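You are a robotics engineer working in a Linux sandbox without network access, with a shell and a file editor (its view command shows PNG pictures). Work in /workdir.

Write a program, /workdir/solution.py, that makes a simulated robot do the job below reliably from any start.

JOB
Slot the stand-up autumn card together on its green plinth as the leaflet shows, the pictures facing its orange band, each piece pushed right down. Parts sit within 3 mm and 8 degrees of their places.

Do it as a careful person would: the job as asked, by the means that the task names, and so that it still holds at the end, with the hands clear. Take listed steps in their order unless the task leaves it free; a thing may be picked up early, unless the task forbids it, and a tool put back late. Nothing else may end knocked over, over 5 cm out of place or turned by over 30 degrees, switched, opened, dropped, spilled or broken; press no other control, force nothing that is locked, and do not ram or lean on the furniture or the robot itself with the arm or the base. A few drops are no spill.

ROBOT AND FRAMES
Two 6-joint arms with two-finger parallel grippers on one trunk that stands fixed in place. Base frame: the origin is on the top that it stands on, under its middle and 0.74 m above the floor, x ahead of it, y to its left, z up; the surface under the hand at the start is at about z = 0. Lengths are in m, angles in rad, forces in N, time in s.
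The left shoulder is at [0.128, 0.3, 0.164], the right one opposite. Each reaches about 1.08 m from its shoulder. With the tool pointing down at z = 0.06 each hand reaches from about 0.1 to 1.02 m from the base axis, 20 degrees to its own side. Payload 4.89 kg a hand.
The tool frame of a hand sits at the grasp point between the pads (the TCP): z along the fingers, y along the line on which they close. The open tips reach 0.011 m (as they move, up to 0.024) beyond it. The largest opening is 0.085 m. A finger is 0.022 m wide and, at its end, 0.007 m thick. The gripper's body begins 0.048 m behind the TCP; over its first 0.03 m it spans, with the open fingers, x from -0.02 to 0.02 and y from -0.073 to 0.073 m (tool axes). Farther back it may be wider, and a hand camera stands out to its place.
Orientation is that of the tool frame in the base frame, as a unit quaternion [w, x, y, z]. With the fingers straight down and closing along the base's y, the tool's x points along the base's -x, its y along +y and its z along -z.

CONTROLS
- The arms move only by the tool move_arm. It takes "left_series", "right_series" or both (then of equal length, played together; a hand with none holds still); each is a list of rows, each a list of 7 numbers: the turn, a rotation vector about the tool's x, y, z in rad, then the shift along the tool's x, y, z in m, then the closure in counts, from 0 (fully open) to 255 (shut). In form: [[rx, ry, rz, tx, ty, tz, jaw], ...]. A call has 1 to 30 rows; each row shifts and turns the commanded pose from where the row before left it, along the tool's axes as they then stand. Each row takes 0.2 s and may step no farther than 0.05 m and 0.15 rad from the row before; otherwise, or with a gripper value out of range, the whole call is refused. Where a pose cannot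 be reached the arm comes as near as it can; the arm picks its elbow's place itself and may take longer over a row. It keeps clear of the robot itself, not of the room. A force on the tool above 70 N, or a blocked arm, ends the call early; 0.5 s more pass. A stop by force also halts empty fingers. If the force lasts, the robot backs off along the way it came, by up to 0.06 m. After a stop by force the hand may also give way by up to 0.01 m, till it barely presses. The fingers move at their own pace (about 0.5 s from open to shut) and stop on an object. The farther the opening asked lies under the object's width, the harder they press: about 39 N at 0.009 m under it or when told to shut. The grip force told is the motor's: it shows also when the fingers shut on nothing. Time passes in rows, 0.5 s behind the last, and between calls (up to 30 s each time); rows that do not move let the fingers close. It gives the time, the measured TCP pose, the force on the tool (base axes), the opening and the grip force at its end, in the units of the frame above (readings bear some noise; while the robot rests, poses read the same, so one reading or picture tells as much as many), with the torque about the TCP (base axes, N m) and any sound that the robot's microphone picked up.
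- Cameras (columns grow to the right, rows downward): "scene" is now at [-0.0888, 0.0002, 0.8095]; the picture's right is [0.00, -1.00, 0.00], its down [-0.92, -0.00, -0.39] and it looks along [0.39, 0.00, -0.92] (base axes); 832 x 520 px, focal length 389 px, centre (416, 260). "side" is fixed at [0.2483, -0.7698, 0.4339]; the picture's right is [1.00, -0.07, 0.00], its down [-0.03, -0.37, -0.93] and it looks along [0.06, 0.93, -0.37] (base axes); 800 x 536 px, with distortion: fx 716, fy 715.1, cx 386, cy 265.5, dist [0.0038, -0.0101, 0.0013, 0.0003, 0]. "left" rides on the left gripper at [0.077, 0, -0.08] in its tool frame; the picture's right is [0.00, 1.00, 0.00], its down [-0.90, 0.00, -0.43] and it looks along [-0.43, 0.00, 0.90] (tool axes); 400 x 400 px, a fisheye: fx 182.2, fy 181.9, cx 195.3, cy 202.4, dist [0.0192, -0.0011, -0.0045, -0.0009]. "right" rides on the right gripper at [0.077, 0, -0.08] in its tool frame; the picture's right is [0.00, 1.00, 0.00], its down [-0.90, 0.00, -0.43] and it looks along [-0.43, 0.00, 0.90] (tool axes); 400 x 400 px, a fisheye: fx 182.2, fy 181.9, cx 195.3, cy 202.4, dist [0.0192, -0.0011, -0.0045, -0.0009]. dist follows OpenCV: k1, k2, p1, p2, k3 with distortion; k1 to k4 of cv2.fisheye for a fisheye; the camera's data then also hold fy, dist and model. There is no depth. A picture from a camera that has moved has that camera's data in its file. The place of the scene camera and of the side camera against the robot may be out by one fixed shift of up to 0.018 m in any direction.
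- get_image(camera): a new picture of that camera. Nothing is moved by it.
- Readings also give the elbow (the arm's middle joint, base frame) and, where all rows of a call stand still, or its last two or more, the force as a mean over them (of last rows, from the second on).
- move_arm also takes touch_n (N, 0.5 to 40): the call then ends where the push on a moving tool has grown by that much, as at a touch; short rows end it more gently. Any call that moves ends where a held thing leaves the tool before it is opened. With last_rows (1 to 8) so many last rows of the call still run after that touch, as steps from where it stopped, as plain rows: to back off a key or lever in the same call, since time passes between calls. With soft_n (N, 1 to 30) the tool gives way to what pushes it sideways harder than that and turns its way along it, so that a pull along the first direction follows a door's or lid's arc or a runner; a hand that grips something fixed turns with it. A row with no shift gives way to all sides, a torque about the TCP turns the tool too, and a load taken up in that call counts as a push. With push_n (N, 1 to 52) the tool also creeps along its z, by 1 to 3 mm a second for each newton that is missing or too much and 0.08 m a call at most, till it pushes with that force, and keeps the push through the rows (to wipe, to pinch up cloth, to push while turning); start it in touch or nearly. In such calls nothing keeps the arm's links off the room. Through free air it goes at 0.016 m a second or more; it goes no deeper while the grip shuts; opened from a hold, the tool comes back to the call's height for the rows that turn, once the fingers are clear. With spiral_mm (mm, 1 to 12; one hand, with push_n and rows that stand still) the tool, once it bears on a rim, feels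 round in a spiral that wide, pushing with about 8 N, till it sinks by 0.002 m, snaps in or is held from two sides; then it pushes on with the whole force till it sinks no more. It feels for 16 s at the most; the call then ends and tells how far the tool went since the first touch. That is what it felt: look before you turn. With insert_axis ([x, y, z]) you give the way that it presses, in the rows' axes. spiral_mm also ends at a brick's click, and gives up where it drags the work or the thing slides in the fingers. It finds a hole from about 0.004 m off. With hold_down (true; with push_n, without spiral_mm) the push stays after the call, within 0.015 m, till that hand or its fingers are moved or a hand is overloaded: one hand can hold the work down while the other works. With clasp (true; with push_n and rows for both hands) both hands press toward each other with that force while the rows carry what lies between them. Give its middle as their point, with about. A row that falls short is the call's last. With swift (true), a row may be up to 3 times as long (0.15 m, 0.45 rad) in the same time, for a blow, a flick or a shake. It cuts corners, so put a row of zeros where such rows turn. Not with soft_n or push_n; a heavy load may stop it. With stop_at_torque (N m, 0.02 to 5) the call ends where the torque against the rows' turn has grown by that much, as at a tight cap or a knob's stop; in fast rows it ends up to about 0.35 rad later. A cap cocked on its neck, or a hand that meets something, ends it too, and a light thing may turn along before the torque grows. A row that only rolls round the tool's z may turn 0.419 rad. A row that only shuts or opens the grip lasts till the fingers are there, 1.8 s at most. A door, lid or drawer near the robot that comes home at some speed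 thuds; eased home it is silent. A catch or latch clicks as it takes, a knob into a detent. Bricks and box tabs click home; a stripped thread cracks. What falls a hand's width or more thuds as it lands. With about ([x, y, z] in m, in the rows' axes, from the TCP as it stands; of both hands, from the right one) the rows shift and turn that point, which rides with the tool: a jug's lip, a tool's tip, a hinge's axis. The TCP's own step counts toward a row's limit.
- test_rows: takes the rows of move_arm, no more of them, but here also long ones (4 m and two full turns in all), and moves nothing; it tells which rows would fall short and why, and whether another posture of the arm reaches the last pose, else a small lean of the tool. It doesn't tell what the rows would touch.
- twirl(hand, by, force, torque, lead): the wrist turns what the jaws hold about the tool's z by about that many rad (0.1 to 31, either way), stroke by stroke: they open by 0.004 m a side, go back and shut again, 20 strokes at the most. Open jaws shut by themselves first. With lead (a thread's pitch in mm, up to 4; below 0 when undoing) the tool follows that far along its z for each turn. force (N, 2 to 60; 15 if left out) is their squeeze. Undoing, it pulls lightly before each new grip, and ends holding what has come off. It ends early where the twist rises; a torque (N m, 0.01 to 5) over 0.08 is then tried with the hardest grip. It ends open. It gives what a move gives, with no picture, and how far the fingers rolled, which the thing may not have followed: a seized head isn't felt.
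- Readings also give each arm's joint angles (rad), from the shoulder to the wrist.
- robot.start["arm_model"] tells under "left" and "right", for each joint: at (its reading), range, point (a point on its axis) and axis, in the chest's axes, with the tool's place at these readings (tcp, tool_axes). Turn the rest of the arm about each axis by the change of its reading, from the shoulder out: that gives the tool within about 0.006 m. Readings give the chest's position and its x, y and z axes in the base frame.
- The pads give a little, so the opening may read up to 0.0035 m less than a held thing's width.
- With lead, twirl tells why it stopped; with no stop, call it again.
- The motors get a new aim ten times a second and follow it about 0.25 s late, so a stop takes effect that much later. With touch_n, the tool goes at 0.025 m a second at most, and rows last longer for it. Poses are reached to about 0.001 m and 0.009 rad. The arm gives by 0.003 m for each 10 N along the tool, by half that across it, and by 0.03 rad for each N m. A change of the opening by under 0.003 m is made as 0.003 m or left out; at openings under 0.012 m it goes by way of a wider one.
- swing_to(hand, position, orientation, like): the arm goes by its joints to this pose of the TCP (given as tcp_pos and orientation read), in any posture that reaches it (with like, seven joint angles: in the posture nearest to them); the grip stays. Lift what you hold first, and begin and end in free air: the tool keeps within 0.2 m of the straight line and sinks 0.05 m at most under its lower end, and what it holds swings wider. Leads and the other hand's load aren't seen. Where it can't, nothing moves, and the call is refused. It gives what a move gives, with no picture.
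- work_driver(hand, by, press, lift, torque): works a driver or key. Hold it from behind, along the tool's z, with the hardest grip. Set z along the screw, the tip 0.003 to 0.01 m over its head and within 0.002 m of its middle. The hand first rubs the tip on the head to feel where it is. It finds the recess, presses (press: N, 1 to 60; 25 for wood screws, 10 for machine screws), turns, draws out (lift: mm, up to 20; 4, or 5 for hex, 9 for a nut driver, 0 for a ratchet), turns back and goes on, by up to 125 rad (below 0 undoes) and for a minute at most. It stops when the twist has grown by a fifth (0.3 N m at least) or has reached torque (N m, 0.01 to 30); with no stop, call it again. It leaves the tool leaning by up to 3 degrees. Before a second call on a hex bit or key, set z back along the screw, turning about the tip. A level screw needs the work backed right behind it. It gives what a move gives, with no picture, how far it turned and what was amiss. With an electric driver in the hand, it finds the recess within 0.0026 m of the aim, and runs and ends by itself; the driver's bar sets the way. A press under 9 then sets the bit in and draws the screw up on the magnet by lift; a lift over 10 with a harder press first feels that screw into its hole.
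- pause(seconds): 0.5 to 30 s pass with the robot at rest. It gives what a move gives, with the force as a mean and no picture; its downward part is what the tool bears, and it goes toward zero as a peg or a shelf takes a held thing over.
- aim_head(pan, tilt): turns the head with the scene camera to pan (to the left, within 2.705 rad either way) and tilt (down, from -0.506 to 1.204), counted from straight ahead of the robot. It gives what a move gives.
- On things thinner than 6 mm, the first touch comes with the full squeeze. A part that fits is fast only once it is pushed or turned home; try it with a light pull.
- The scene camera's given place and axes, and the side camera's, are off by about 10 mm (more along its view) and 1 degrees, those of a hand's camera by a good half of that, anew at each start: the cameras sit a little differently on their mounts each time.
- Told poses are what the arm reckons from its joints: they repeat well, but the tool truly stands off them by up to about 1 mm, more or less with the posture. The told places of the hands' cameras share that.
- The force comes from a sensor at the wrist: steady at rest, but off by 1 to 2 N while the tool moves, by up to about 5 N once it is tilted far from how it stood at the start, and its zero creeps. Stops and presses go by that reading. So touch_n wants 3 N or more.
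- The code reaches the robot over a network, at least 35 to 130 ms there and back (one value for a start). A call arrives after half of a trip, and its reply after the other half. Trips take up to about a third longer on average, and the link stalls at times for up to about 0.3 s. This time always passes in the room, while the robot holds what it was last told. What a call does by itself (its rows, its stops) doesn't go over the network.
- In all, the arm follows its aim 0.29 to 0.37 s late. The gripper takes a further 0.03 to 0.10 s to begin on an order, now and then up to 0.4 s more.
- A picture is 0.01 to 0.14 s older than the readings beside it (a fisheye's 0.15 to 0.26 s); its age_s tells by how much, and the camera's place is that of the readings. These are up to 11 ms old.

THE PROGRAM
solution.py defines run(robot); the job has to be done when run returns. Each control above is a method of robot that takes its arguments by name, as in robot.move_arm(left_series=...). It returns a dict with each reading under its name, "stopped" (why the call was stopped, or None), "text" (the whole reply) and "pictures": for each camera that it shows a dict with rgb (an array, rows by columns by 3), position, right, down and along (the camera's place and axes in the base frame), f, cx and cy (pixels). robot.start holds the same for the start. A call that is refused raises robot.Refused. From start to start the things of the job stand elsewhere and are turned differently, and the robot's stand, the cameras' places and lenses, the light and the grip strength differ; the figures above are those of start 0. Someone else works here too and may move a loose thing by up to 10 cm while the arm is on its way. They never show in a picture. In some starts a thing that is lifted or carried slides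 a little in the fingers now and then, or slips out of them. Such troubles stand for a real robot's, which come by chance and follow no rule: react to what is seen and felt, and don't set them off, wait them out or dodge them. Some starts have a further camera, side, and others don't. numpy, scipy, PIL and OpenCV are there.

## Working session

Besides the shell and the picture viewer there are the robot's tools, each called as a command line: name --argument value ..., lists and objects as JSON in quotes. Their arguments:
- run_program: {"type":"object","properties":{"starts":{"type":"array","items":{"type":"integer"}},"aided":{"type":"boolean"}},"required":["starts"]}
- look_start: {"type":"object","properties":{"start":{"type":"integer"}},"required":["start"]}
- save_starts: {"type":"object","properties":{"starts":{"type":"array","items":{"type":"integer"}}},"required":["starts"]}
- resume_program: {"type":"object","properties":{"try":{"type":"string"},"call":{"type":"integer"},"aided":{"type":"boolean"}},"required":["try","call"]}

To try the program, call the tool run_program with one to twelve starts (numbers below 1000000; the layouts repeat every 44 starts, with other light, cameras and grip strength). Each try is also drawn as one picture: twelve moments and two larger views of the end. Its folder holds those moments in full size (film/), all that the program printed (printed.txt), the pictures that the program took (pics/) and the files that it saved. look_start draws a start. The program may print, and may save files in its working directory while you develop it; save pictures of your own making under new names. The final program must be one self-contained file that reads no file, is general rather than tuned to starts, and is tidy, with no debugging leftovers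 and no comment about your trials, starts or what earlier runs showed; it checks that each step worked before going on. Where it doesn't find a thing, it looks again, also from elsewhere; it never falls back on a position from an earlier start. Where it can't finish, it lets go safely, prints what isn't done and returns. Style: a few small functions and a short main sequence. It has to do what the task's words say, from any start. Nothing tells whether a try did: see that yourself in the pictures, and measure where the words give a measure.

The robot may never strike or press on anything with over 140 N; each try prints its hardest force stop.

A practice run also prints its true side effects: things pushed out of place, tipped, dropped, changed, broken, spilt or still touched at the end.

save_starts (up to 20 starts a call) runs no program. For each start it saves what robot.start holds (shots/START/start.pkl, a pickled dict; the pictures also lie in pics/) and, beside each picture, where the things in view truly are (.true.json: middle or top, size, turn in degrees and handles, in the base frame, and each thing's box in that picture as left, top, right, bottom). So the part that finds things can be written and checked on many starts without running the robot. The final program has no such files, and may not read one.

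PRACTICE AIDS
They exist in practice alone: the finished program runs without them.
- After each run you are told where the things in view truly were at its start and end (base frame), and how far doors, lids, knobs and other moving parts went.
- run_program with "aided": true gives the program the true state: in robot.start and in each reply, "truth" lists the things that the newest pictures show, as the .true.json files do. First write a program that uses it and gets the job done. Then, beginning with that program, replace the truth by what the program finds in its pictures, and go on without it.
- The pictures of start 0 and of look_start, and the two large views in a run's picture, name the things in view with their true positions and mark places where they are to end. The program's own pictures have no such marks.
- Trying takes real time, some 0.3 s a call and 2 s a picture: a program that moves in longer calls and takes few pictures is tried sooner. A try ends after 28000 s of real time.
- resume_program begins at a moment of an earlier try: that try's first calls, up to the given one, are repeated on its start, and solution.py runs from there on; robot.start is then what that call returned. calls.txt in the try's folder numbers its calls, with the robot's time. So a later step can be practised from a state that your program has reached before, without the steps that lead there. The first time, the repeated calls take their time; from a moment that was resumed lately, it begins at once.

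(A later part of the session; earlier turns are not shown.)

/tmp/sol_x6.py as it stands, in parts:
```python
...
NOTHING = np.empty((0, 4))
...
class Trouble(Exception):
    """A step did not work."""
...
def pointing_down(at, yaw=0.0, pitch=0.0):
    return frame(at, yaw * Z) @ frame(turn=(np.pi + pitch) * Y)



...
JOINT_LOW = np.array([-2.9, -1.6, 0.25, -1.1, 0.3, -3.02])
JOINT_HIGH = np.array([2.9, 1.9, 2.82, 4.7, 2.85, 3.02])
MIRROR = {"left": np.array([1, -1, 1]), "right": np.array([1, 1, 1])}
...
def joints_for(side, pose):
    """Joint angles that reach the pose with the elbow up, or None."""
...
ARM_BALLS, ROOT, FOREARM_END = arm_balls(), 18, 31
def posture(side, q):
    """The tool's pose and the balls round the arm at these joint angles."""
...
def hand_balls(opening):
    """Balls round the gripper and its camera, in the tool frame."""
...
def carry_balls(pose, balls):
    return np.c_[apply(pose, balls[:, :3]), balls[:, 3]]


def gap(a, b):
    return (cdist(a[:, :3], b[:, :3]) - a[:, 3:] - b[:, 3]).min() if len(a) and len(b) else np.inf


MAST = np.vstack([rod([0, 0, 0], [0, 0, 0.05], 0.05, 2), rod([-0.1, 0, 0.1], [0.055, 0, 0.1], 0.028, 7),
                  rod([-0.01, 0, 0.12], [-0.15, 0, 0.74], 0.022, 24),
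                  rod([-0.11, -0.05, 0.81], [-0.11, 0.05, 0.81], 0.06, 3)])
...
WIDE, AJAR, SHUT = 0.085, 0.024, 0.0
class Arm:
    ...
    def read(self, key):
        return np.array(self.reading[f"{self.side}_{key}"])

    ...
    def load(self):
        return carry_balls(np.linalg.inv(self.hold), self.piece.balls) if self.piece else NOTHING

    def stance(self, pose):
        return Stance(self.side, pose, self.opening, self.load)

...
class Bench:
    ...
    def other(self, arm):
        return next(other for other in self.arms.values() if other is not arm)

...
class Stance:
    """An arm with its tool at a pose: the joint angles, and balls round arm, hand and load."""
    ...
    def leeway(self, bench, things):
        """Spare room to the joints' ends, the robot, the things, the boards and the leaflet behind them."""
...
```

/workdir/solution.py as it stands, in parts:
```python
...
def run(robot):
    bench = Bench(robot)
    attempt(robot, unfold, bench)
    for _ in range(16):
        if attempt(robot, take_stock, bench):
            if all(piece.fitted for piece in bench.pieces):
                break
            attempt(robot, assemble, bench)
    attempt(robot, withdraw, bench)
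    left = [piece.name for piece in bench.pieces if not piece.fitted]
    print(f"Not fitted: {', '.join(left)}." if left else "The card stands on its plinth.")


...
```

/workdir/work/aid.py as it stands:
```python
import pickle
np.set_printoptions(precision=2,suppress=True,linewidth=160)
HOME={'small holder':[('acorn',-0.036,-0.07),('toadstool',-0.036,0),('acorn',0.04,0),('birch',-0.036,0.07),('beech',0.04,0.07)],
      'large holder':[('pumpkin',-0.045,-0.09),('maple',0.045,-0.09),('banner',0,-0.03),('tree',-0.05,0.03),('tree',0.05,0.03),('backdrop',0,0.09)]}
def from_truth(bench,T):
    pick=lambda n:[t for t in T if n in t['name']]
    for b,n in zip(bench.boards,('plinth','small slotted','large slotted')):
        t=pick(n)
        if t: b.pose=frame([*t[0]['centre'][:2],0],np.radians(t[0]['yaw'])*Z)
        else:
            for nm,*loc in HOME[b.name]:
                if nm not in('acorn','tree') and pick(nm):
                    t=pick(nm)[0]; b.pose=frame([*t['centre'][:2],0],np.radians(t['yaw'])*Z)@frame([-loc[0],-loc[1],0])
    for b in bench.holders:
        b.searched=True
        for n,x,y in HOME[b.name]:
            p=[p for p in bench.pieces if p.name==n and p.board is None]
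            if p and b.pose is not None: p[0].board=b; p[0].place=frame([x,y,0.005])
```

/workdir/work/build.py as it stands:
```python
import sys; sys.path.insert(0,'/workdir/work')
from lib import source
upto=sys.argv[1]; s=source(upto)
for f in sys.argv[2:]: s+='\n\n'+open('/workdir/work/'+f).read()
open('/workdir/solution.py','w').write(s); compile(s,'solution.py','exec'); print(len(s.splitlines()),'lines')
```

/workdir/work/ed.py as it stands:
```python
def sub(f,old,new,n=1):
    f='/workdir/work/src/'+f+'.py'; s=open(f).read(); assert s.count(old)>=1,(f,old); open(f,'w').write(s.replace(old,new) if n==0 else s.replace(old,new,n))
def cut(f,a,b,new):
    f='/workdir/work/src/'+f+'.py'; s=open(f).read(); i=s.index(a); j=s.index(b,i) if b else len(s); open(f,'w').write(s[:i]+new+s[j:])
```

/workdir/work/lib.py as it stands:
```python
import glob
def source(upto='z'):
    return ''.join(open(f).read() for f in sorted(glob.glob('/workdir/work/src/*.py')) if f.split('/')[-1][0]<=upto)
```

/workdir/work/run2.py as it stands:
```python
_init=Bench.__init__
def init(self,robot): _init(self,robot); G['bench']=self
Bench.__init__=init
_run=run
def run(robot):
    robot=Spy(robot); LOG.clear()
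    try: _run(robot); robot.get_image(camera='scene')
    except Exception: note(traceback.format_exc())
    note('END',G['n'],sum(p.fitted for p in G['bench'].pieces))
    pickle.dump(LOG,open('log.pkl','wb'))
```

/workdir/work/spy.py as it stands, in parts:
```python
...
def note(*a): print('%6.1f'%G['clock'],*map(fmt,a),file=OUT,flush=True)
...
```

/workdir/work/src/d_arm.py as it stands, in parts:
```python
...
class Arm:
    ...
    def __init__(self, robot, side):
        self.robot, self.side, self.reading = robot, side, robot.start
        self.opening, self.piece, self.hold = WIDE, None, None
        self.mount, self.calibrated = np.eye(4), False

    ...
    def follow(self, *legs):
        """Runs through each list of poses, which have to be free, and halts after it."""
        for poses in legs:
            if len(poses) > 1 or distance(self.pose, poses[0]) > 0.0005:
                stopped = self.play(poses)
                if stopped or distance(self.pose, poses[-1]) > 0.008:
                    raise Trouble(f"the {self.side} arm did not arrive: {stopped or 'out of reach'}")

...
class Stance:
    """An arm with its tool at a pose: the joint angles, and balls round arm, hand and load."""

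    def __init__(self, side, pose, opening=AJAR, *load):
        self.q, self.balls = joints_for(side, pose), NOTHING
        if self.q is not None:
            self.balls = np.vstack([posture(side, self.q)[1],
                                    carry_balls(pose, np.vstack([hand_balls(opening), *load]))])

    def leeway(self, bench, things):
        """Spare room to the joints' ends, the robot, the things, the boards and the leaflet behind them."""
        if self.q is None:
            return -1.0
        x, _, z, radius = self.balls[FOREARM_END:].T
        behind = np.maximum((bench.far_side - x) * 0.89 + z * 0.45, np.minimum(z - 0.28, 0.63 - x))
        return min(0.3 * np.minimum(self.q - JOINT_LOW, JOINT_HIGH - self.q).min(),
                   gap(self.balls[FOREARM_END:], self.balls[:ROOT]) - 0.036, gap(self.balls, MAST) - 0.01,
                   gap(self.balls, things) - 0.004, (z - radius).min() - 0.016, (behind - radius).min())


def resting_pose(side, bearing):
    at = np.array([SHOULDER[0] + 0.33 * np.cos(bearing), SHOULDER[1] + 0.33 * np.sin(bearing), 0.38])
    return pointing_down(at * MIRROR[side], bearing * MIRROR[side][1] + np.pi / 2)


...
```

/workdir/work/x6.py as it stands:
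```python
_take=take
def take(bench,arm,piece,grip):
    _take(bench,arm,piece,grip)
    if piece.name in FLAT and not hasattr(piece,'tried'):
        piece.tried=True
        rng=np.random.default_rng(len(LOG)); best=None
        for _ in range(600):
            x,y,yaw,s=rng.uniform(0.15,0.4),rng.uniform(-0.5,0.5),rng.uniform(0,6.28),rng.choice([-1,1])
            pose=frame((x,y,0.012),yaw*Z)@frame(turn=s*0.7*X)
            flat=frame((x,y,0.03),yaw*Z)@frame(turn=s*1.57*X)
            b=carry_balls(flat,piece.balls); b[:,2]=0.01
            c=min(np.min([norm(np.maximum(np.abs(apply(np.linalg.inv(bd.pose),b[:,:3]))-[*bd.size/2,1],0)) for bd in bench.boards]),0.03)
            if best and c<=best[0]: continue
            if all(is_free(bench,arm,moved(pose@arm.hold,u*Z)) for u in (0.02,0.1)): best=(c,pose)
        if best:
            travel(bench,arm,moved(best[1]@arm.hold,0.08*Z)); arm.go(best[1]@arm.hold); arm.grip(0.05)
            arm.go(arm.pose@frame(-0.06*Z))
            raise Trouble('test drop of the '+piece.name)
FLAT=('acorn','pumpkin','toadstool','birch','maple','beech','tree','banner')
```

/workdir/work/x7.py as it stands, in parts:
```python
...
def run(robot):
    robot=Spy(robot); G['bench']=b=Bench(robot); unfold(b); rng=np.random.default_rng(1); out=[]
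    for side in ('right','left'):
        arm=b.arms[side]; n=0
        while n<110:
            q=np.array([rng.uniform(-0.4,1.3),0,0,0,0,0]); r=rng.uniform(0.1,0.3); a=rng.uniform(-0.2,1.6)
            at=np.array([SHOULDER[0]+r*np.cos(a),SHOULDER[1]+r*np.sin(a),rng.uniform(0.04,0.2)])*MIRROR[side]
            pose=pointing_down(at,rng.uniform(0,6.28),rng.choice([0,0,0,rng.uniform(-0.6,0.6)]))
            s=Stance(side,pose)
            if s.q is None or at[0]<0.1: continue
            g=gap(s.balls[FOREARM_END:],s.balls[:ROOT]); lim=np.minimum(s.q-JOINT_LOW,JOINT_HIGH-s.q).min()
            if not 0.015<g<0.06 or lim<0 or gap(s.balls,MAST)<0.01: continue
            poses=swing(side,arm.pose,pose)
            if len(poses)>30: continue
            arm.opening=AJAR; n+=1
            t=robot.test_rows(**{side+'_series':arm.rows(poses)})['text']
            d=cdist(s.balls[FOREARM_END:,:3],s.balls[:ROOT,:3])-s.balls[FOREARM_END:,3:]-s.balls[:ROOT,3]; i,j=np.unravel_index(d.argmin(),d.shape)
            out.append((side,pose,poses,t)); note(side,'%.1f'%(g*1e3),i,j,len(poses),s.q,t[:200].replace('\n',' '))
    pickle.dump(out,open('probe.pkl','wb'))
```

```bash
cd /workdir/work; python - <<'E'
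from ed import *
sub('d_arm','''        if self.q is not None:
            self.balls = np.vstack([posture(side, self.q)[1],
                                    carry_balls(pose, np.vstack([hand_balls(opening), *load]))])
''','''        if self.q is not None:
            links = posture(side, self.q)[1]
            self.balls = np.vstack([links, carry_balls(pose, np.vstack([hand_balls(opening), *load]))])
            self.guarded = np.vstack([links[FOREARM_END:], carry_balls(pose, hand_balls(WIDE)[:-2])])
''')
sub('d_arm','''    """An arm with its tool at a pose: the joint angles, and balls round arm, hand and load."""''','''    """An arm with its tool at a pose: joint angles, balls round it all, and those that the robot keeps off itself."""''')
sub('d_arm','''                   gap(self.balls[FOREARM_END:], self.balls[:ROOT]) - 0.036, gap(self.balls, MAST) - 0.01,
''','''                   3 * (gap(self.guarded, self.balls[:ROOT]) - 0.0285),
                   gap(self.balls[FOREARM_END:], self.balls[:ROOT]) - 0.015, gap(self.balls, MAST) - 0.01,
''')
s=open('x7.py').read()
a=s.index("        while n<110"); b=s.index("            poses=swing")
s=s[:a]+'''        while n<170:
            at=np.array([rng.uniform(0.08,0.42),rng.uniform(-0.55,0.35),rng.uniform(0.03,0.25)])*MIRROR[side]
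            pose=pointing_down(at,rng.uniform(0,6.28),rng.choice([0,0,rng.uniform(-0.6,0.6)]))
            s=Stance(side,pose)
            if s.q is None: continue
            o=b.other(arm); lim=0.3*np.minimum(s.q-JOINT_LOW,JOINT_HIGH-s.q)
            g=min(s.leeway(b,NOTHING),gap(s.balls,o.stance(o.pose).balls)-0.05)
            terms=np.array([lim.min(),3*(gap(s.guarded,s.balls[:ROOT])-0.0285),gap(s.balls,MAST)-0.01,gap(s.balls,o.stance(o.pose).balls)-0.05])
            if not -0.008<terms.min()<0.012 or g<-0.008 or (terms.argmin()<2 and rng.random()<0.8): continue
'''+s[b:]
s=s.replace("note(side,'%.1f'%(g*1e3),i,j,len(poses),s.q,","note(side,'%.1f'%(terms.min()*1e3),terms.argmin(),len(poses),s.q,")
s=s.replace("if len(poses)>30: continue","if len(poses)>30 or min(min(Stance(side,p).leeway(b,NOTHING),gap(Stance(side,p).balls,o.stance(o.pose).balls)-0.05) for p in poses)<g-0.001: continue")
open('x7.py','w').write(s)
E
python build.py z spy.py x7.py
```

```text
1759 lines
```

run_program --starts '[17]' --aided true

```text
start 17: the program ran to its end; ended at 107 s after 348 calls; force stops 0; side effects: none; picture: runs/024_start17/film.png
truly, at the start (base frame, m): green slotted plinth middle [0.292, -0.01, 0.007], turned 25.0 degrees; yellow birch leaf cut-out middle [0.329, -0.197, 0.046], turned -90.0 degrees; red maple leaf cut-out middle [0.189, 0.229, 0.044], turned -98.0 degrees; green beech leaf cut-out middle [0.329, -0.273, 0.047], turned -90.0 degrees; acorn cut-out middle [0.189, -0.197, 0.029], turned -90.0 degrees; acorn cut-out middle [0.259, -0.273, 0.029], turned -90.0 degrees; pumpkin cut-out middle [0.201, 0.318, 0.031], turned -98.0 degrees; toadstool cut-out middle [0.259, -0.197, 0.031], turned -90.0 degrees; woodgrain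 backdrop middle [0.373, 0.249, 0.053], turned -98.0 degrees; tree panel middle [0.323, 0.312, 0.063], turned -98.0 degrees; tree panel middle [0.31, 0.213, 0.063], turned -98.0 degrees; greeting banner middle [0.254, 0.265, 0.02], turned -98.0 degrees; leaflet middle [0.546, 0.0, 0.133], turned -88.0 degrees; large slotted holder middle [0.284, 0.261, 0.008], turned -98.0 degrees; blue birch mask middle [0.396, -0.368, 0.016], turned -65.0 degrees; small slotted holder middle [0.259, -0.233, 0.008], turned -90.0 degrees
truly, at the end (base frame, m): green slotted plinth middle [0.292, -0.01, 0.007], turned 25.0 degrees; yellow birch leaf cut-out middle [0.329, -0.197, 0.046], turned -90.0 degrees; red maple leaf cut-out middle [0.189, 0.229, 0.044], turned -98.0 degrees; green beech leaf cut-out middle [0.329, -0.273, 0.047], turned -90.0 degrees; acorn cut-out middle [0.189, -0.197, 0.029], turned -90.0 degrees; acorn cut-out middle [0.259, -0.273, 0.029], turned -90.0 degrees; pumpkin cut-out middle [0.201, 0.318, 0.031], turned -98.0 degrees; toadstool cut-out middle [0.259, -0.197, 0.031], turned -90.0 degrees; woodgrain backdrop middle [0.373, 0.249, 0.053], turned -98.0 degrees; tree panel middle [0.323, 0.312, 0.063], turned -98.0 degrees; tree panel middle [0.31, 0.213, 0.063], turned -98.0 degrees; greeting banner middle [0.254, 0.265, 0.02], turned -98.0 degrees; blue birch mask middle [0.396, -0.368, 0.016], turned -65.0 degrees; blue large acorn mask middle [0.338, -0.388, 0.016], turned -105.0 degrees; blue beech mask middle [0.39, -0.416, 0.016], turned -80.0 degrees; blue small acorn mask middle [0.336, -0.448, 0.016], turned -80.0 degrees
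```

```bash
cd /workdir; grep -v "in reach" runs/024_start17/notes.txt | sort -k3 -n | tail -22 | cut -c8-170; grep "in reach" runs/024_start17/notes.txt | awk '{print $4}' | sort | uniq -c;  grep -v "in reach" runs/024_start17/notes.txt | awk '{print $4}' | sort | uniq -c
```

```text
left -6.4 1 13 [-1.2 -0.6  2.8  2.2  1.6  2. ] left hand would fall short: row 13 (row 13: the arm would meet the robot's body; short by 0.007 m and 0.035 rad; no 
right -5.4 2 8 [-1.3 -1.   2.3  1.3  1.6 -2.6] right hand would fall short: row 8 (row 8: the arm would meet the robot's body; short by 0.025 m and 0.052 rad; no c
right -3.1 2 16 [-1.2 -1.   2.5  1.8  1.3 -0.7] right hand would fall short: row 16 (row 16: the arm would meet the robot's body; short by 0.006 m and 0.052 rad; n
left -2.2 2 8 [-1.3 -1.   2.4  1.4  1.6 -0. ] left hand would fall short: row 8 (row 8: the arm would meet the robot's body; short by 0.023 m and 0.017 rad; no cle
right -2.1 1 9 [-0.9 -0.6  2.8  2.2  1.6 -1.9] right hand would fall short: row 9 (row 9: the arm would meet the robot's body; short by 0.004 m and 0.0 rad; no cle
left -0.4 1 16 [-0.1 -0.6  2.8  2.1  1.6 -0.9] left hand would fall short: row 16 (row 16: the arm would meet the robot's body; short by 0.005 m and 0.017 rad; no 
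left -0.0 0 24 [-1.6 -0.6  2.7  1.8  1.6  3. ] left hand would fall short: row 24 (row 24: the arm would meet the robot's body; short by 0.015 m and 0.14 rad; no c
left 1.0 1 29 [ 0.3 -0.4  2.8  2.3  1.6 -2.3] left hand would fall short: row 29 (row 29: the arm would meet the robot's body; short by 0.005 m and 0.035 rad; no c
right 1.3 1 21 [-0.1 -0.7  2.8  2.1  1.6  1. ] right hand would fall short: row 21 (row 21: the arm would meet the robot's body; short by 0.003 m and 0.017 rad; no
left 1.8 1 20 [-0.7 -0.3  2.8  2.5  2.  -1.7] left hand would fall short: row 20 (row 20: the arm would meet the robot's body; short by 0.006 m and 0.035 rad; no c
left 3.4 2 8 [-1.3 -1.   2.5  1.5  1.6  0.4] left hand would fall short: row 8 (row 8: the arm would meet the robot's body; short by 0.012 m and 0.017 rad; no clea
left 5.6 2 19 [-1.2 -0.9  2.6  1.7  1.6  2.8] left hand would fall short: row 19 (row 19: the arm would meet the robot's body; short by 0.003 m and 0.017 rad; no c
     16 0
      4 1
    118 2
    190 3
      1 0
      6 1
      5 2
```

```bash
cd /workdir/work; python - <<'E'
from ed import *
cut('d_arm','        return min(0.3 * np.minimum(self.q','def resting_pose','''        body = min(0.3 * np.minimum(self.q - JOINT_LOW, JOINT_HIGH - self.q).min(), gap(self.balls, MAST) - 0.01,
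                   3 * (gap(self.guarded, self.balls[:ROOT]) - 0.029),
                   gap(self.balls[FOREARM_END:], self.balls[:ROOT]) - 0.015)
        return min(body - bench.arms[self.side].caution, gap(self.balls, things) - 0.004, (z - radius).min() - 0.016,
                   (behind - radius).min())


''')
sub('d_arm','        self.q, self.balls = joints_for(side, pose), NOTHING','        self.side, self.q, self.balls = side, joints_for(side, pose), NOTHING')
sub('d_arm','self.mount, self.calibrated = np.eye(4), False','self.mount, self.calibrated, self.caution = np.eye(4), False, 0.0')
sub('d_arm','''        """Runs through each list of poses, which have to be free, and halts after it."""''','''        """Runs through each list of poses and halts after it. An arm that falls short keeps more room from then on."""''')
sub('d_arm','''                    raise Trouble(f"the {self.side} arm did not''','''                    self.caution += 0 if stopped else 0.003
                    raise Trouble(f"the {self.side} arm did not''')
E
python build.py z; cat smoke.py | head -50; (OMP_NUM_THREADS=1 timeout 560 python smoke.py $(seq 0 21) >/tmp/s0.log 2>&1 & OMP_NUM_THREADS=1 timeout 560 python smoke.py $(seq 22 43) > /tmp/s1.log 2>&1; wait); tail -n 30 /tmp/s0.log /tmp/s1.log | cut -c1-150
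```

```text
1675 lines
# runs solution.py on the kinematic stand-in, with the seeing replaced by the truth
import sys,os; sys.path.insert(0,'/workdir/work')
from fake import *
os.makedirs(f'/tmp/sm{os.getpid()}'); os.chdir(f'/tmp/sm{os.getpid()}'); G_={}; exec(open('/workdir/solution.py').read(),G_); exec(open('/workdir/work/aid.py').read(),G_)
globals().update({k:v for k,v in G_.items() if k[0]!='_'})
import random
class F(Fake):
    def move_arm(s,**kw):
        b=G_['G']['bench']; r=super().move_arm(**kw); r['text']=''
        for h in('left','right'):
            if h+'_series' in kw:
                a=b.arms[h]; jaw=kw[h+'_series'][-1][6]; w=0.085*(1-jaw/255); shut=jaw==255 or min(abs(w-x) for x in(0.022,0.055))<0.0005 or (abs(w-0.024)<0.0005 and (a.piece or getattr(s,'last',None)==0.042))
                if not a.piece and abs(w-getattr(s,'w',0))>0.001: s.last=round(getattr(s,'w',0),3); s.w=w
                r[h+'_grip_width']=w+0.003*bool(shut); r[h+'_gripper_force']=30*bool(shut)
                if a.piece and 'touch_n' in kw:
                    a.reading=r; z=(a.pose@np.linalg.inv(a.hold))[2,3]; floor=G_['FLOOR']
                    if z<floor: r[h+'_tcp_pos'][2]+=floor-z; r['stopped']='as was asked'
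                if not a.piece and jaw==255 and 'touch_n' in kw: r['stopped']='as was asked'; r[h+'_tcp_pos'][2]+=0.02
        return r
    def pause(s,seconds): r=super().pause(seconds); r['text']=''; return r
    def get_image(s,camera): return {**super().get_image(camera),'text':''}
def lower_(arm,goal,height=-0.006,force=6):
    G_['FLOOR']=goal[2,3]+(height+0.006 if force==4 else 0); return lower(arm,goal,height,force)
def sharp(b,p,near):
    views_round(b,frame(near),(-.5,.5))
    if getattr(p,'dragged',0): P=laid_flat(p,p.lost,X); return 99,settled(b,p,P[None])[0],[]
    while True:
        P=settled(b,p,(frame(near+RANDOM.normal(0,0.04,3),RANDOM.uniform(0,7)*Z)@frame(turn=RANDOM.choice([0,np.pi/2,-np.pi/2] if p.name!='backdrop' else [0])*X)@frame(-p.centre))[None])[0]
        if gap(carry_balls(P,p.balls),b.standing())>-0.002: return 99,P,[]
def best_drag_(b,a,p): p.dragged=1; return best_drag(b,a,p)
for n in map(int,sys.argv[1:]):
    def fb(b):
        if b.plinth.pose is None: G_['from_truth'](b,things(n))
        else: find_boards(b)
    G_.update(FLOOR=0,holds=lambda a:a.opening!=0.025,lower=lower_,find_boards=fb,sightings=lambda v,B:[(1,b,b.pose) for b in B],board_in=lambda b,v,bd:bd.pose,fit_mount=lambda v,b,p,*a:(p,np.eye(4),[1]),match=lambda s,p,pl:np.ones(len(pl))*99,locate=lambda *a:np.zeros(2),sharp_look=sharp,best_drag=best_drag_)
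    G_['G'].pop('rng',0); G_['G']['clock']=0; G_['note']('START',n); f=F(n); G_['run'](f); print('start',n,f.calls,'calls',round(f.r['clock']),'s',flush=True)
G_['OUT'].flush()
os.system(r'grep -v "  lower\|  shows\|  lean\|PLAN\|boards\|  check\|  calib\|  p[ial]\|FOUND\|test drop" notes.txt | cut -c1-200 > /tmp/smoke%s.txt'%sys.argv[1])
==> /tmp/s0.log <==
Traceback (most recent call last):
  File "/workdir/work/smoke.py", line 36, in <module>
    G_['G'].pop('rng',0); G_['G']['clock']=0; G_['note']('START',n); f=F(n); G_['run'](f); print('start',n,f.calls,'calls',round(f.r['clock']),'s',flu
    ~~^^^^^
KeyError: 'G'

==> /tmp/s1.log <==
Traceback (most recent call last):
  File "/workdir/work/smoke.py", line 36, in <module>
    G_['G'].pop('rng',0); G_['G']['clock']=0; G_['note']('START',n); f=F(n); G_['run'](f); print('start',n,f.calls,'calls',round(f.r['clock']),'s',flu
    ~~^^^^^
KeyError: 'G'
```

```bash
cd /workdir/work; python - <<'E'
s=open('smoke.py').read()
s=s.replace("exec(open('/workdir/solution.py').read(),G_)","from lib import source; exec(source('z')+''.join('\\n'+open('/workdir/work/'+f).read() for f in ['spy.py','run2.py']+os.environ.get('EXTRA','').split()),G_)")
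open('smoke.py','w').write(s)
E
(OMP_NUM_THREADS=1 timeout 560 python smoke.py $(seq 0 21) >/tmp/s0.log 2>&1 & OMP_NUM_THREADS=1 timeout 560 python smoke.py $(seq 22 43) > /tmp/s1.log 2>&1; wait); cat /tmp/s0.log /tmp/s1.log | grep -v "stands on" | cut -c1-150 | tr '\n' ';'; grep -hv "START\|END" /tmp/smoke0.txt /tmp/smoke22.txt | head -20
```

```text
start 0 187 calls 393 s;start 1 198 calls 426 s;start 2 192 calls 423 s;start 3 179 calls 390 s;start 4 185 calls 384 s;start 5 182 calls 397 s;start 6 186 calls 382 s;start 7 190 calls 409 s;start 8 184 calls 374 s;start 9 190 calls 406 s;start 10 186 calls 404 s;start 11 193 calls 432 s;start 12 185 calls 388 s;start 13 192 calls 416 s;start 14 186 calls 387 s;start 15 181 calls 371 s;start 16 185 calls 390 s;start 17 186 calls 396 s;start 18 188 calls 419 s;start 19 193 calls 413 s;start 20 188 calls 405 s;start 21 182 calls 380 s;start 22 188 calls 403 s;start 23 187 calls 393 s;start 24 184 calls 389 s;start 25 190 calls 415 s;start 26 195 calls 412 s;start 27 190 calls 428 s;start 28 185 calls 393 s;start 29 192 calls 410 s;start 30 184 calls 409 s;start 31 180 calls 390 s;start 32 191 calls 420 s;start 33 181 calls 376 s;start 34 181 calls 393 s;start 35 179 calls 385 s;start 36 187 calls 397 s;start 37 181 calls 385 s;start 38 195 calls 433 s;start 39 188 calls 411 s;start 40 184 calls 388 s;start 41 178 calls 373 s;start 42 178 calls 379 s;start 43 184 calls 382 s;  46.1 SLIDE 5.00 [120.   0.   0.]
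  54.8 SLIDE 5.00 [40.  0.  0.]
```

```bash
cd /workdir/work; python build.py z spy.py run2.py x6.py; sed -i 's/for _ in range(16):/for _ in range(26):/' ../solution.py
```

```text
1771 lines
```

run_program --starts '[9,17]' --aided true

```text
start 9: the program ran to its end; ended at 21813 s after 10877 calls; force stops 0; side effects: none; picture: runs/025_start9/film.png
truly, at the start (base frame, m): green slotted plinth middle [0.235, -0.032, 0.007], turned 164.0 degrees; yellow birch leaf cut-out middle [0.346, -0.232, 0.046], turned -82.0 degrees; red maple leaf cut-out middle [0.246, 0.244, 0.044], turned -111.0 degrees; green beech leaf cut-out middle [0.356, -0.307, 0.047], turned -82.0 degrees; acorn cut-out middle [0.207, -0.251, 0.029], turned -82.0 degrees; acorn cut-out middle [0.287, -0.317, 0.029], turned -82.0 degrees; pumpkin cut-out middle [0.278, 0.328, 0.031], turned -111.0 degrees; toadstool cut-out middle [0.277, -0.242, 0.031], turned -82.0 degrees; woodgrain backdrop middle [0.43, 0.221, 0.053], turned -111.0 degrees; tree panel middle [0.396, 0.294, 0.063], turned -111.0 degrees; tree panel middle [0.359, 0.2, 0.063], turned -111.0 degrees; greeting banner middle [0.318, 0.264, 0.02], turned -111.0 degrees; leaflet middle [0.613, -0.137, 0.133], turned -89.0 degrees; blue birch mask middle [0.446, -0.418, 0.016], turned -65.0 degrees; small slotted holder middle [0.281, -0.278, 0.008], turned -82.0 degrees; blue large acorn mask middle [0.388, -0.438, 0.016], turned -105.0 degrees
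truly, at the end (base frame, m): green slotted plinth middle [0.235, -0.032, 0.007], turned 164.0 degrees; yellow birch leaf cut-out middle [0.346, -0.232, 0.046], turned -82.0 degrees; red maple leaf cut-out middle [0.246, 0.244, 0.044], turned -111.0 degrees; green beech leaf cut-out middle [0.356, -0.307, 0.047], turned -82.0 degrees; acorn cut-out middle [0.207, -0.251, 0.029], turned -82.0 degrees; acorn cut-out middle [0.383, -0.462, 0.009], turned 30.0 degrees; pumpkin cut-out middle [0.278, 0.328, 0.031], turned -111.0 degrees; toadstool cut-out middle [0.277, -0.242, 0.031], turned -82.0 degrees; woodgrain backdrop middle [0.43, 0.221, 0.053], turned -111.0 degrees; tree panel middle [0.396, 0.294, 0.063], turned -111.0 degrees; tree panel middle [0.359, 0.2, 0.063], turned -111.0 degrees; greeting banner middle [0.318, 0.264, 0.02], turned -111.0 degrees; blue large acorn mask middle [0.388, -0.438, 0.016], turned -105.0 degrees; blue birch mask middle [0.446, -0.418, 0.016], turned -65.0 degrees; large slotted holder middle [0.346, 0.253, 0.008], turned -111.0 degrees; blue beech mask middle [0.44, -0.466, 0.016], turned -80.0 degrees
test drop of the acorn
the fingers met something on their way to the acorn
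the acorn did not go into its place
the acorn was not found
the acorn was not found
the acorn was not found
the acorn was not found
the acorn was not found
the acorn was not found
the acorn was not found
the acorn was not found
the acorn was not found
the acorn was not found
the acorn did not go into its place
the acorn was not found
the acorn did not go into its place
the acorn did not go into its place
the acorn did not go into its place
the acorn did not go into its place
the acorn did not go into its place
the acorn did not go into its place
the acorn did not go into its place
the acorn did not go into its place
the acorn did not go into its place
the acorn did not go into its place
the acorn did not go into its place
Not fitted: acorn, acorn, pumpkin, toadstool, birch, maple, beech, backdrop, tree, tree, banner.

start 17: the program ran to its end; ended at 2407 s after 1357 calls; force stops 0; side effects: none; picture: runs/025_start17/film.png
truly, at the start (base frame, m): green slotted plinth middle [0.292, -0.01, 0.007], turned 25.0 degrees; yellow birch leaf cut-out middle [0.329, -0.197, 0.046], turned -90.0 degrees; red maple leaf cut-out middle [0.189, 0.229, 0.044], turned -98.0 degrees; green beech leaf cut-out middle [0.329, -0.273, 0.047], turned -90.0 degrees; acorn cut-out middle [0.189, -0.197, 0.029], turned -90.0 degrees; acorn cut-out middle [0.259, -0.273, 0.029], turned -90.0 degrees; pumpkin cut-out middle [0.201, 0.318, 0.031], turned -98.0 degrees; toadstool cut-out middle [0.259, -0.197, 0.031], turned -90.0 degrees; woodgrain backdrop middle [0.373, 0.249, 0.053], turned -98.0 degrees; tree panel middle [0.323, 0.312, 0.063], turned -98.0 degrees; tree panel middle [0.31, 0.213, 0.063], turned -98.0 degrees; greeting banner middle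 [0.254, 0.265, 0.02], turned -98.0 degrees; leaflet middle [0.546, 0.0, 0.133], turned -88.0 degrees; large slotted holder middle [0.284, 0.261, 0.008], turned -98.0 degrees; blue birch mask middle [0.396, -0.368, 0.016], turned -65.0 degrees; small slotted holder middle [0.259, -0.233, 0.008], turned -90.0 degrees
truly, at the end (base frame, m): green slotted plinth middle [0.292, -0.01, 0.007], turned 25.0 degrees; yellow birch leaf cut-out middle [0.329, -0.197, 0.046], turned -90.0 degrees; red maple leaf cut-out middle [0.189, 0.229, 0.044], turned -98.0 degrees; green beech leaf cut-out middle [0.329, -0.273, 0.047], turned -90.0 degrees; acorn cut-out middle [0.377, -0.021, 0.028], turned 25.0 degrees; acorn cut-out middle [0.247, -0.083, 0.028], turned 25.0 degrees; pumpkin cut-out middle [0.26, 0.507, 0.002], turned -29.0 degrees; toadstool cut-out middle [0.259, -0.197, 0.031], turned -90.0 degrees; woodgrain backdrop middle [0.373, 0.249, 0.053], turned -98.0 degrees; tree panel middle [0.323, 0.312, 0.063], turned -98.0 degrees; tree panel middle [0.31, 0.213, 0.063], turned -98.0 degrees; greeting banner middle [0.254, 0.265, 0.02], turned -98.0 degrees; blue birch mask middle [0.396, -0.368, 0.016], turned -65.0 degrees; blue large acorn mask middle [0.338, -0.388, 0.016], turned -105.0 degrees; blue beech mask middle [0.39, -0.416, 0.016], turned -80.0 degrees; blue small acorn mask middle [0.336, -0.448, 0.016], turned -80.0 degrees
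test drop of the acorn
the right arm did not arrive: stopped in row 7 (right hand): the held thing left the tool; the commanded pose is now the measured one
test drop of the pumpkin
the left arm did not arrive: out of reach
the left arm did not arrive: out of reach
the left arm did not arrive: out of reach
the left arm did not arrive: out of reach
the left arm did not arrive: out of reach
the left arm did not arrive: out of reach
the left arm did not arrive: out of reach
the left arm did not arrive: out of reach
the left arm did not arrive: out of reach
the left arm did not arrive: out of reach
the left arm did not arrive: out of reach
the left arm did not arrive: out of reach
the left arm did not arrive: out of reach
the left arm did not arrive: out of reach
the left arm did not arrive: out of reach
the left arm did not arrive: out of reach
the left arm did not arrive: out of reach
the left arm did not arrive: out of reach
the left arm did not arrive: out of reach
the left arm did not arrive: out of reach
the left arm did not arrive: out of reach
the left arm did not arrive: out of reach
the left arm did not arrive: out of reach
Not fitted: pumpkin, toadstool, birch, maple, beech, backdrop, tree, tree, banner.
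```

```bash
cd /workdir; for s in 9; do echo == $s; grep -v "see \|lower\|check\|PLAN\|  place\|shows\|depth\|STOP" runs/025_start$s/notes.txt | cut -c1-130 | head -150; done
```

```text
== 9
  81.1   calibrated left plinth [91.5 98.9 91.5 97.2 94.4]
 112.2   calibrated right plinth [99.4 97.2 96.  94.9 98.9]
 186.2 TROUBLE 117 test drop of the acorn
 286.0 FOUND acorn 49.27 45 [ 355.4 -446.6    6.3] [155.7  83.3]
 286.0 PINCH acorn -137.03 right
 286.0 DRAG acorn right [30.  0.  0.]
 365.4 FOUND acorn 14.03 45 [ 391.6 -592.9   12.9] [122.4  94.6]
 429.4 FOUND acorn 9.71 45 [ 334.6 -587.1    9. ] [93.9 48.3]
 505.7 FOUND acorn 12.51 45 [ 327.7 -364.8    6.4] [35.4 85.6]
 568.7 FOUND acorn 14.98 45 [ 270.3 -592.6   11.4] [123.9  90.4]
 625.2 FOUND acorn 25.72 45 [ 370.8 -442.5   10.2] [ 7.8 92.1]
 625.2 PINCH acorn 1.57 right
 644.5 TROUBLE 361 the fingers met something on their way to the acorn
 744.5 FOUND acorn 14.09 45 [ 391.7 -592.6   13.3] [123.1  95.9]
 809.1 FOUND acorn 9.64 45 [ 341.2 -587.4   11.3] [93.4 67.8]
 869.6 FOUND acorn 18.12 45 [ 538.1 -136.2    4.3] [82.7 17.3]
 869.6 PINCH acorn -inf None
 869.6 DRAG acorn right [-27.7  11.5   0. ]
 946.5 FOUND acorn 17.86 45 [ 532.6 -138.3    6.4] [89.4 27.1]
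 946.5 PINCH acorn -inf None
 946.5 DRAG acorn right [-38.9  38.9   0. ]
1022.3 FOUND acorn 16.69 45 [ 534.8 -137.9    7.4] [86.4 26.3]
1022.3 PINCH acorn -inf None
1022.3 DRAG acorn right [-38.9  38.9   0. ]
1100.2 FOUND acorn 16.12 45 [ 533.4 -141.2    7. ] [88.7 31.3]
1157.9 FOUND acorn 16.33 45 [ 534.3 -139.7    7.4] [87.6 27.5]
1157.9 PINCH acorn -inf None
1157.9 DRAG acorn right [-38.9  38.9   0. ]
1235.5 FOUND acorn 17.22 45 [ 534.3 -138.6    6.6] [88.2 28. ]
1235.5 PINCH acorn -inf None
1235.5 DRAG acorn right [-38.9  38.9   0. ]
1314.1 FOUND acorn 16.64 45 [ 531.4 -151.7   11.4] [93.9 55.2]
1314.1 PINCH acorn -inf None
1314.1 DRAG acorn right [-50.8  21.    0. ]
1391.6 FOUND acorn 17.32 45 [ 535.3 -148.4    8.6] [96.8 46.8]
1391.6 PINCH acorn -inf None
1391.6 DRAG acorn right [-38.9  38.9   0. ]
1472.5 FOUND acorn 16.44 45 [ 538.2 -133.2    4.5] [94.  15.4]
1472.5 PINCH acorn -inf None
1472.5 DRAG acorn right [-38.9  38.9   0. ]
1548.2 FOUND acorn 16.48 45 [ 539.3 -140.5    8.5] [85.1 30.5]
1548.2 PINCH acorn -inf None
1548.2 DRAG acorn right [-38.9  38.9   0. ]
1627.4 FOUND acorn 16.09 45 [ 539.5 -139.4    6.6] [87.  26.5]
1686.7 FOUND acorn 16.94 45 [ 540.9 -141.1    6. ] [85.9 27.6]
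1686.7 PINCH acorn -inf None
1686.7 DRAG acorn right [-38.9  38.9   0. ]
1762.6 FOUND acorn 15.60 45 [ 537.9 -147.8    7.7] [96.2 45.9]
1823.4 FOUND acorn 16.84 45 [ 540.3 -140.6    6.3] [87.5 27.1]
1823.4 PINCH acorn -inf None
1823.4 DRAG acorn right [-38.9  38.9   0. ]
1899.6 FOUND acorn 14.65 45 [ 541.4 -139.8    6.6] [87.9 26.6]
1960.9 FOUND acorn 17.03 45 [ 538.6 -137.9    6.8] [88.6 27.8]
1960.9 PINCH acorn -inf None
1960.9 DRAG acorn right [-38.9  38.9   0. ]
2036.9 FOUND acorn 17.22 45 [ 541.4 -140.9    5.9] [85.8 26.9]
2036.9 TROUBLE 1069 the acorn did not go into its place
2081.5 PINCH acorn -inf None
2081.5 DRAG acorn right [-38.9  38.9   0. ]
2158.9 FOUND acorn 17.58 45 [ 554.4 -147.2    4.5] [138.   52.1]
2158.9 PINCH acorn -116.60 right
2158.9 DRAG acorn right [-56.6  56.6   0. ]
2239.7 FOUND acorn 15.45 45 [ 543.4 -140.2    6.1] [86.2 26.7]
2303.2 FOUND acorn 14.82 45 [ 543.5 -141.1    6.7] [86.1 30.1]
2379.3 FOUND acorn 7.51 45 [486.1 117.5  16.5] [101.8  93.5]
2455.2 FOUND acorn 13.64 45 [ 353.4 -367.9   12.3] [60.  90.4]
2530.8 FOUND acorn 8.67 45 [480.2  45.8  15.2] [57.7 99.2]
2530.8 TROUBLE 1310 the acorn was not found
2642.3 FOUND acorn 15.41 45 [ 542.2 -138.1    7.8] [86.1 27.9]
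2703.1 FOUND acorn 16.15 45 [ 543.7 -140.5    6.7] [86.9 28.1]
2769.3 FOUND acorn 7.36 45 [486.2  75.8  16.3] [102.   93.2]
2845.8 FOUND acorn 14.24 45 [ 372.4 -368.1   13.6] [60.  94.2]
2917.7 FOUND acorn 7.87 45 [513.9  16.4  14. ] [50.9 94.3]
2917.7 TROUBLE 1508 the acorn was not found
3025.8 FOUND acorn 15.68 45 [ 543.6 -140.6    6.7] [85.6 28. ]
3087.1 FOUND acorn 14.82 45 [ 544.  -150.3    8.6] [91.3 49.4]
3153.7 FOUND acorn 6.04 45 [531.9  -2.   11. ] [59.6 82.9]
3221.4 FOUND acorn 13.47 45 [ 352.4 -368.2   12.1] [60.  89.7]
3301.3 FOUND acorn 8.91 45 [482.5  91.2  12.6] [121.9  93. ]
3301.3 TROUBLE 1705 the acorn was not found
3409.4 FOUND acorn 15.93 45 [ 544.6 -140.6    6.2] [85.4 28.5]
3471.4 FOUND acorn 15.52 45 [ 542.9 -141.1    8.5] [84.5 31.6]
3551.1 FOUND acorn 8.17 45 [522.1  11.8  36.9] [120.1 138.2]
3622.4 FOUND acorn 13.98 45 [ 345.5 -368.5   12.5] [60.  89.9]
3701.4 FOUND acorn 8.30 45 [481.3  49.5  13.5] [60.1 93.9]
3701.4 TROUBLE 1903 the acorn was not found
3813.1 FOUND acorn 15.93 45 [ 541.3 -149.2    8.8] [93.8 51.3]
3875.0 FOUND acorn 14.22 45 [ 541.6 -138.8    6.8] [87.5 30.5]
3944.3 FOUND acorn 7.84 45 [486.5  73.6  16.8] [101.5  94.5]
4017.1 FOUND acorn 14.21 45 [ 363.8 -367.6   12.4] [60.  90.3]
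4095.2 FOUND acorn 8.75 45 [482.4  52.3  12.3] [60.2 89.7]
4095.2 TROUBLE 2101 the acorn was not found
4204.7 FOUND acorn 14.93 45 [ 544.1 -150.4   10. ] [92.2 53.7]
4266.4 FOUND acorn 15.59 45 [ 531.6 -101.    35.3] [120.  134.1]
4344.4 FOUND acorn 7.83 45 [486.1   2.4  17.2] [100.7  95.6]
4416.8 FOUND acorn 14.15 45 [ 365.6 -367.7   13.1] [60.  92.3]
4498.8 FOUND acorn 9.29 45 [481.6  87.7  13.5] [60.4 94.5]
4498.8 TROUBLE 2303 the acorn was not found
4623.9 FOUND acorn 14.78 45 [549.4  21.6   7.1] [35.2 84.8]
4690.2 FOUND acorn 15.29 45 [ 543.6 -149.9    9.4] [93. 50.]
4760.9 FOUND acorn 7.49 45 [486.1 135.   16. ] [101.7  91.5]
4832.1 FOUND acorn 13.41 45 [ 349.8 -367.5   12.2] [60. 90.]
4912.4 FOUND acorn 7.59 45 [514.5  15.3  12.9] [51.3 94.8]
4912.4 TROUBLE 2506 the acorn was not found
5022.6 FOUND acorn 15.60 45 [ 544.  -140.2    5.9] [85.8 27.1]
5083.9 FOUND acorn 14.90 45 [ 543.5 -136.     6.5] [92.6 24.6]
5165.6 FOUND acorn 5.03 45 [311.4  24.   22.3] [ 81.7 105. ]
5238.0 FOUND acorn 12.84 45 [ 367.6 -367.7   13.4] [60.  93.8]
5315.9 FOUND acorn 8.89 45 [482.1  53.9  13.3] [57.8 94.3]
5315.9 TROUBLE 2707 the acorn was not found
5424.1 FOUND acorn 15.36 45 [ 543.1 -142.7    5.3] [91.4 32.8]
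5483.0 FOUND acorn 15.46 45 [ 540.8 -141.8    8. ] [88.4 38.5]
5552.2 FOUND acorn 7.19 45 [486.2  43.6  16.7] [100.6  93.8]
5629.4 FOUND acorn 13.62 45 [ 306.8 -367.9   13.2] [60.  93.6]
5703.1 FOUND acorn 8.83 45 [482.3  88.5  12.2] [119.9  90.1]
5703.1 TROUBLE 2904 the acorn was not found
5827.7 FOUND acorn 15.40 45 [538.7  30.3  13.9] [59.5 89.8]
5891.3 FOUND acorn 15.11 45 [ 543.9 -149.6    9.8] [92.4 49.9]
5965.2 FOUND acorn 7.77 45 [486.3   2.   16.9] [101.3  94.8]
6034.0 FOUND acorn 13.48 45 [ 374.9 -367.7   13.4] [60.  92.9]
6107.8 FOUND acorn 7.70 45 [514.4  17.4  13. ] [51.6 94.9]
6107.8 TROUBLE 3109 the acorn was not found
6212.6 FOUND acorn 16.47 45 [ 541.6 -137.9    7.5] [87.4 27.4]
6212.6 PINCH acorn -inf None
6212.6 DRAG acorn right [-50.8  21.    0. ]
6290.9 FOUND acorn 17.02 45 [ 543.3 -138.     6.2] [85.3 28.3]
6290.9 PINCH acorn -inf None
6290.9 DRAG acorn right [-50.8  21.    0. ]
6370.6 FOUND acorn 16.84 45 [ 545.5 -141.8    7.9] [84.8 31.4]
6370.6 PINCH acorn -inf None
6370.6 DRAG acorn right [-50.8  21.    0. ]
6461.7 FOUND acorn 14.51 45 [546.   27.8   8.4] [56.2 79.5]
6528.3 FOUND acorn 16.59 45 [ 544.4 -137.7    7.7] [88.2 27.8]
6528.3 PINCH acorn -inf None
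6528.3 DRAG acorn right [-50.8  21.    0. ]
6608.9 FOUND acorn 17.07 45 [ 553.8 -162.9    2.5] [143.5  64.9]
6608.9 PINCH acorn -122.80 right
6608.9 DRAG acorn right [-56.6  56.6   0. ]
6690.8 FOUND acorn 18.83 45 [ 539.1 -110.3   29.8] [120.7 127.5]
6690.8 PINCH acorn -inf None
6690.8 DRAG acorn right [-73.9  30.6   0. ]
6774.2 FOUND acorn 15.72 45 [ 549.1 -132.     4.3] [90.8 16.4]
6833.6 FOUND acorn 23.63 45 [ 548.5 -146.8    7.6] [120.   67.5]
6833.6 PINCH acorn -inf None
6833.6 DRAG acorn right [-55.   0.   0.]
6931.5 FOUND acorn 15.60 45 [536.5 -12.1  18.6] [ 60.  104.9]
6995.8 FOUND acorn 17.98 45 [ 551.  -140.1    6.6] [83.9 28. ]
6995.8 PINCH acorn -inf None
6995.8 DRAG acorn right [-50.8  21.    0. ]
7071.3 FOUND acorn 16.22 45 [ 547.8 -143.7    9.8] [89.2 38.4]
```

```bash
cd /workdir; grep -v "see \|lower\|PLAN\|  place\|shows" runs/025_start17/notes.txt | cut -c1-150 | head -64; for d in runs/015_start0 runs/015_start24 runs/015_start8 runs/025_start17; do stat -c '%y %n' $d/solution.py $d/film.png $d/notes.txt | cut -c12-19,36-; done
```

```text
  81.6   calibrated left plinth [100.  100.   98.9  98.3 100. ]
 112.6   calibrated right plinth [100.  100.   98.9 100.  100. ]
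 206.1 TROUBLE 121 test drop of the acorn
 316.1 FOUND acorn 47.40 45 [226.  93.   3.] [ 0.8 90.7]
 316.1 PINCH acorn 3.12 left
 342.3   pinch depth [ 0.  -0.4  0.3]
 345.7   pinch 25.12 25.60 23.3 [-0.6 -0.3  3.5]
 358.8 HELD acorn d=[-0.5 -1.1 -0.4] yaw+0 tilt45 z[0.238, 0.274]
 363.6   passed 3.20 [ 3.9 -3.6  0. ] [-1.3  2.1  1.1] [ 0.2  0.  -0.4]
 366.0 HELD acorn d=[ 0.1  0.6 -0.3] yaw+1 tilt46 z[0.239, 0.275]
 379.9 HELD acorn d=[-0.4  0.2 -0.1] yaw-0 tilt1 z[0.044, 0.093]
 421.6 HELD acorn d=[-0.7  0.1 -0.5] yaw+0 tilt0 z[0.044, 0.092]
 445.4 STOP 255 stopped in row 7 (right hand): the held thing left the tool; the commanded pose is now the measured one
 445.4 TROUBLE 255 the right arm did not arrive: stopped in row 7 (right hand): the held thing left the tool; the commanded pose is now the measured o
 504.2   check acorn [15.2  7.4  2.6]
 557.2 FOUND acorn 32.46 45 [ 199.5 -172.1   15.3] [89.4  0.7]
 575.1 OFF acorn d=[1. 0. 0.] yaw-3 tilt0 z[0.015, 0.063]
 587.7 HELD acorn d=[ 0.2 -0.2  0.6] yaw+0 tilt0 z[0.044, 0.091]
 625.4 TROUBLE 363 test drop of the pumpkin
 690.0   check acorn [15.   7.7  2.7]
 690.0   check acorn [16.   8.6  5. ]
 749.1 FOUND pumpkin 34.95 55 [246.7 484.1   0.8] [177.3  89. ]
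 749.1 PINCH pumpkin -27.67 left
 749.1 DRAG pumpkin left [30.  0.  0.]
 767.6 TROUBLE 439 the left arm did not arrive: out of reach
 784.4 OFF pumpkin d=[0.9 0.5 0.3] yaw-1 tilt90 z[0.0, 0.003]
 832.0   check acorn [13.9  6.7  1.1]
 832.0   check acorn [16.6  8.4  4.3]
 832.0 PINCH pumpkin -30.67 left
 832.0 DRAG pumpkin left [30.  0.  0.]
 843.3 TROUBLE 481 the left arm did not arrive: out of reach
 908.1   check acorn [15.4  8.2  2.3]
 908.1   check acorn [16.2  8.6  5.2]
 908.1 PINCH pumpkin -33.67 left
 908.1 DRAG pumpkin left [30.  0.  0.]
 919.7 TROUBLE 523 the left arm did not arrive: out of reach
 984.1   check acorn [14.7  8.7  2.9]
 984.1   check acorn [16.3  8.   4.1]
 984.1 PINCH pumpkin -36.67 left
 984.1 DRAG pumpkin left [30.  0.  0.]
 995.3 TROUBLE 565 the left arm did not arrive: out of reach
1059.5   check acorn [14.4  7.4  2.5]
1059.5   check acorn [16.5  8.5  5. ]
1059.5 PINCH pumpkin -39.67 left
1059.5 DRAG pumpkin left [30.  0.  0.]
1070.7 TROUBLE 607 the left arm did not arrive: out of reach
1135.8   check acorn [15.4  7.5  2. ]
1135.8   check acorn [16.3  8.7  4.9]
1135.8 PINCH pumpkin -42.67 left
1135.8 DRAG pumpkin left [30.  0.  0.]
1147.7 TROUBLE 649 the left arm did not arrive: out of reach
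1211.3   check acorn [15.1  7.6  2.2]
1211.3   check acorn [17.2  8.7  5.1]
1211.3 PINCH pumpkin -45.67 left
1211.3 DRAG pumpkin left [30.  0.  0.]
1222.6 TROUBLE 690 the left arm did not arrive: out of reach
1286.2   check acorn [16.   7.1  2. ]
1286.2   check acorn [17.7  9.4  3.8]
1286.2 PINCH pumpkin -48.67 left
1286.2 DRAG pumpkin left [30.  0.  0.]
1296.8 TROUBLE 732 the left arm did not arrive: out of reach
1359.7   check acorn [14.9  8.   2.3]
1359.7   check acorn [16.2  9.7  4.3]
1359.7 PINCH pumpkin -51.67 left
18:18:14 runs/015_start0/solution.py
00:00:00 runs/015_start0/film.png
18:32:18 runs/015_start0/notes.txt
18:19:11 runs/015_start24/solution.py
00:00:00 runs/015_start24/film.png
18:31:49 runs/015_start24/notes.txt
18:18:41 runs/015_start8/solution.py
00:00:00 runs/015_start8/film.png
18:43:18 runs/015_start8/notes.txt
22:35:07 runs/025_start17/solution.py
00:00:00 runs/025_start17/film.png
23:19:57 runs/025_start17/notes.txt
```

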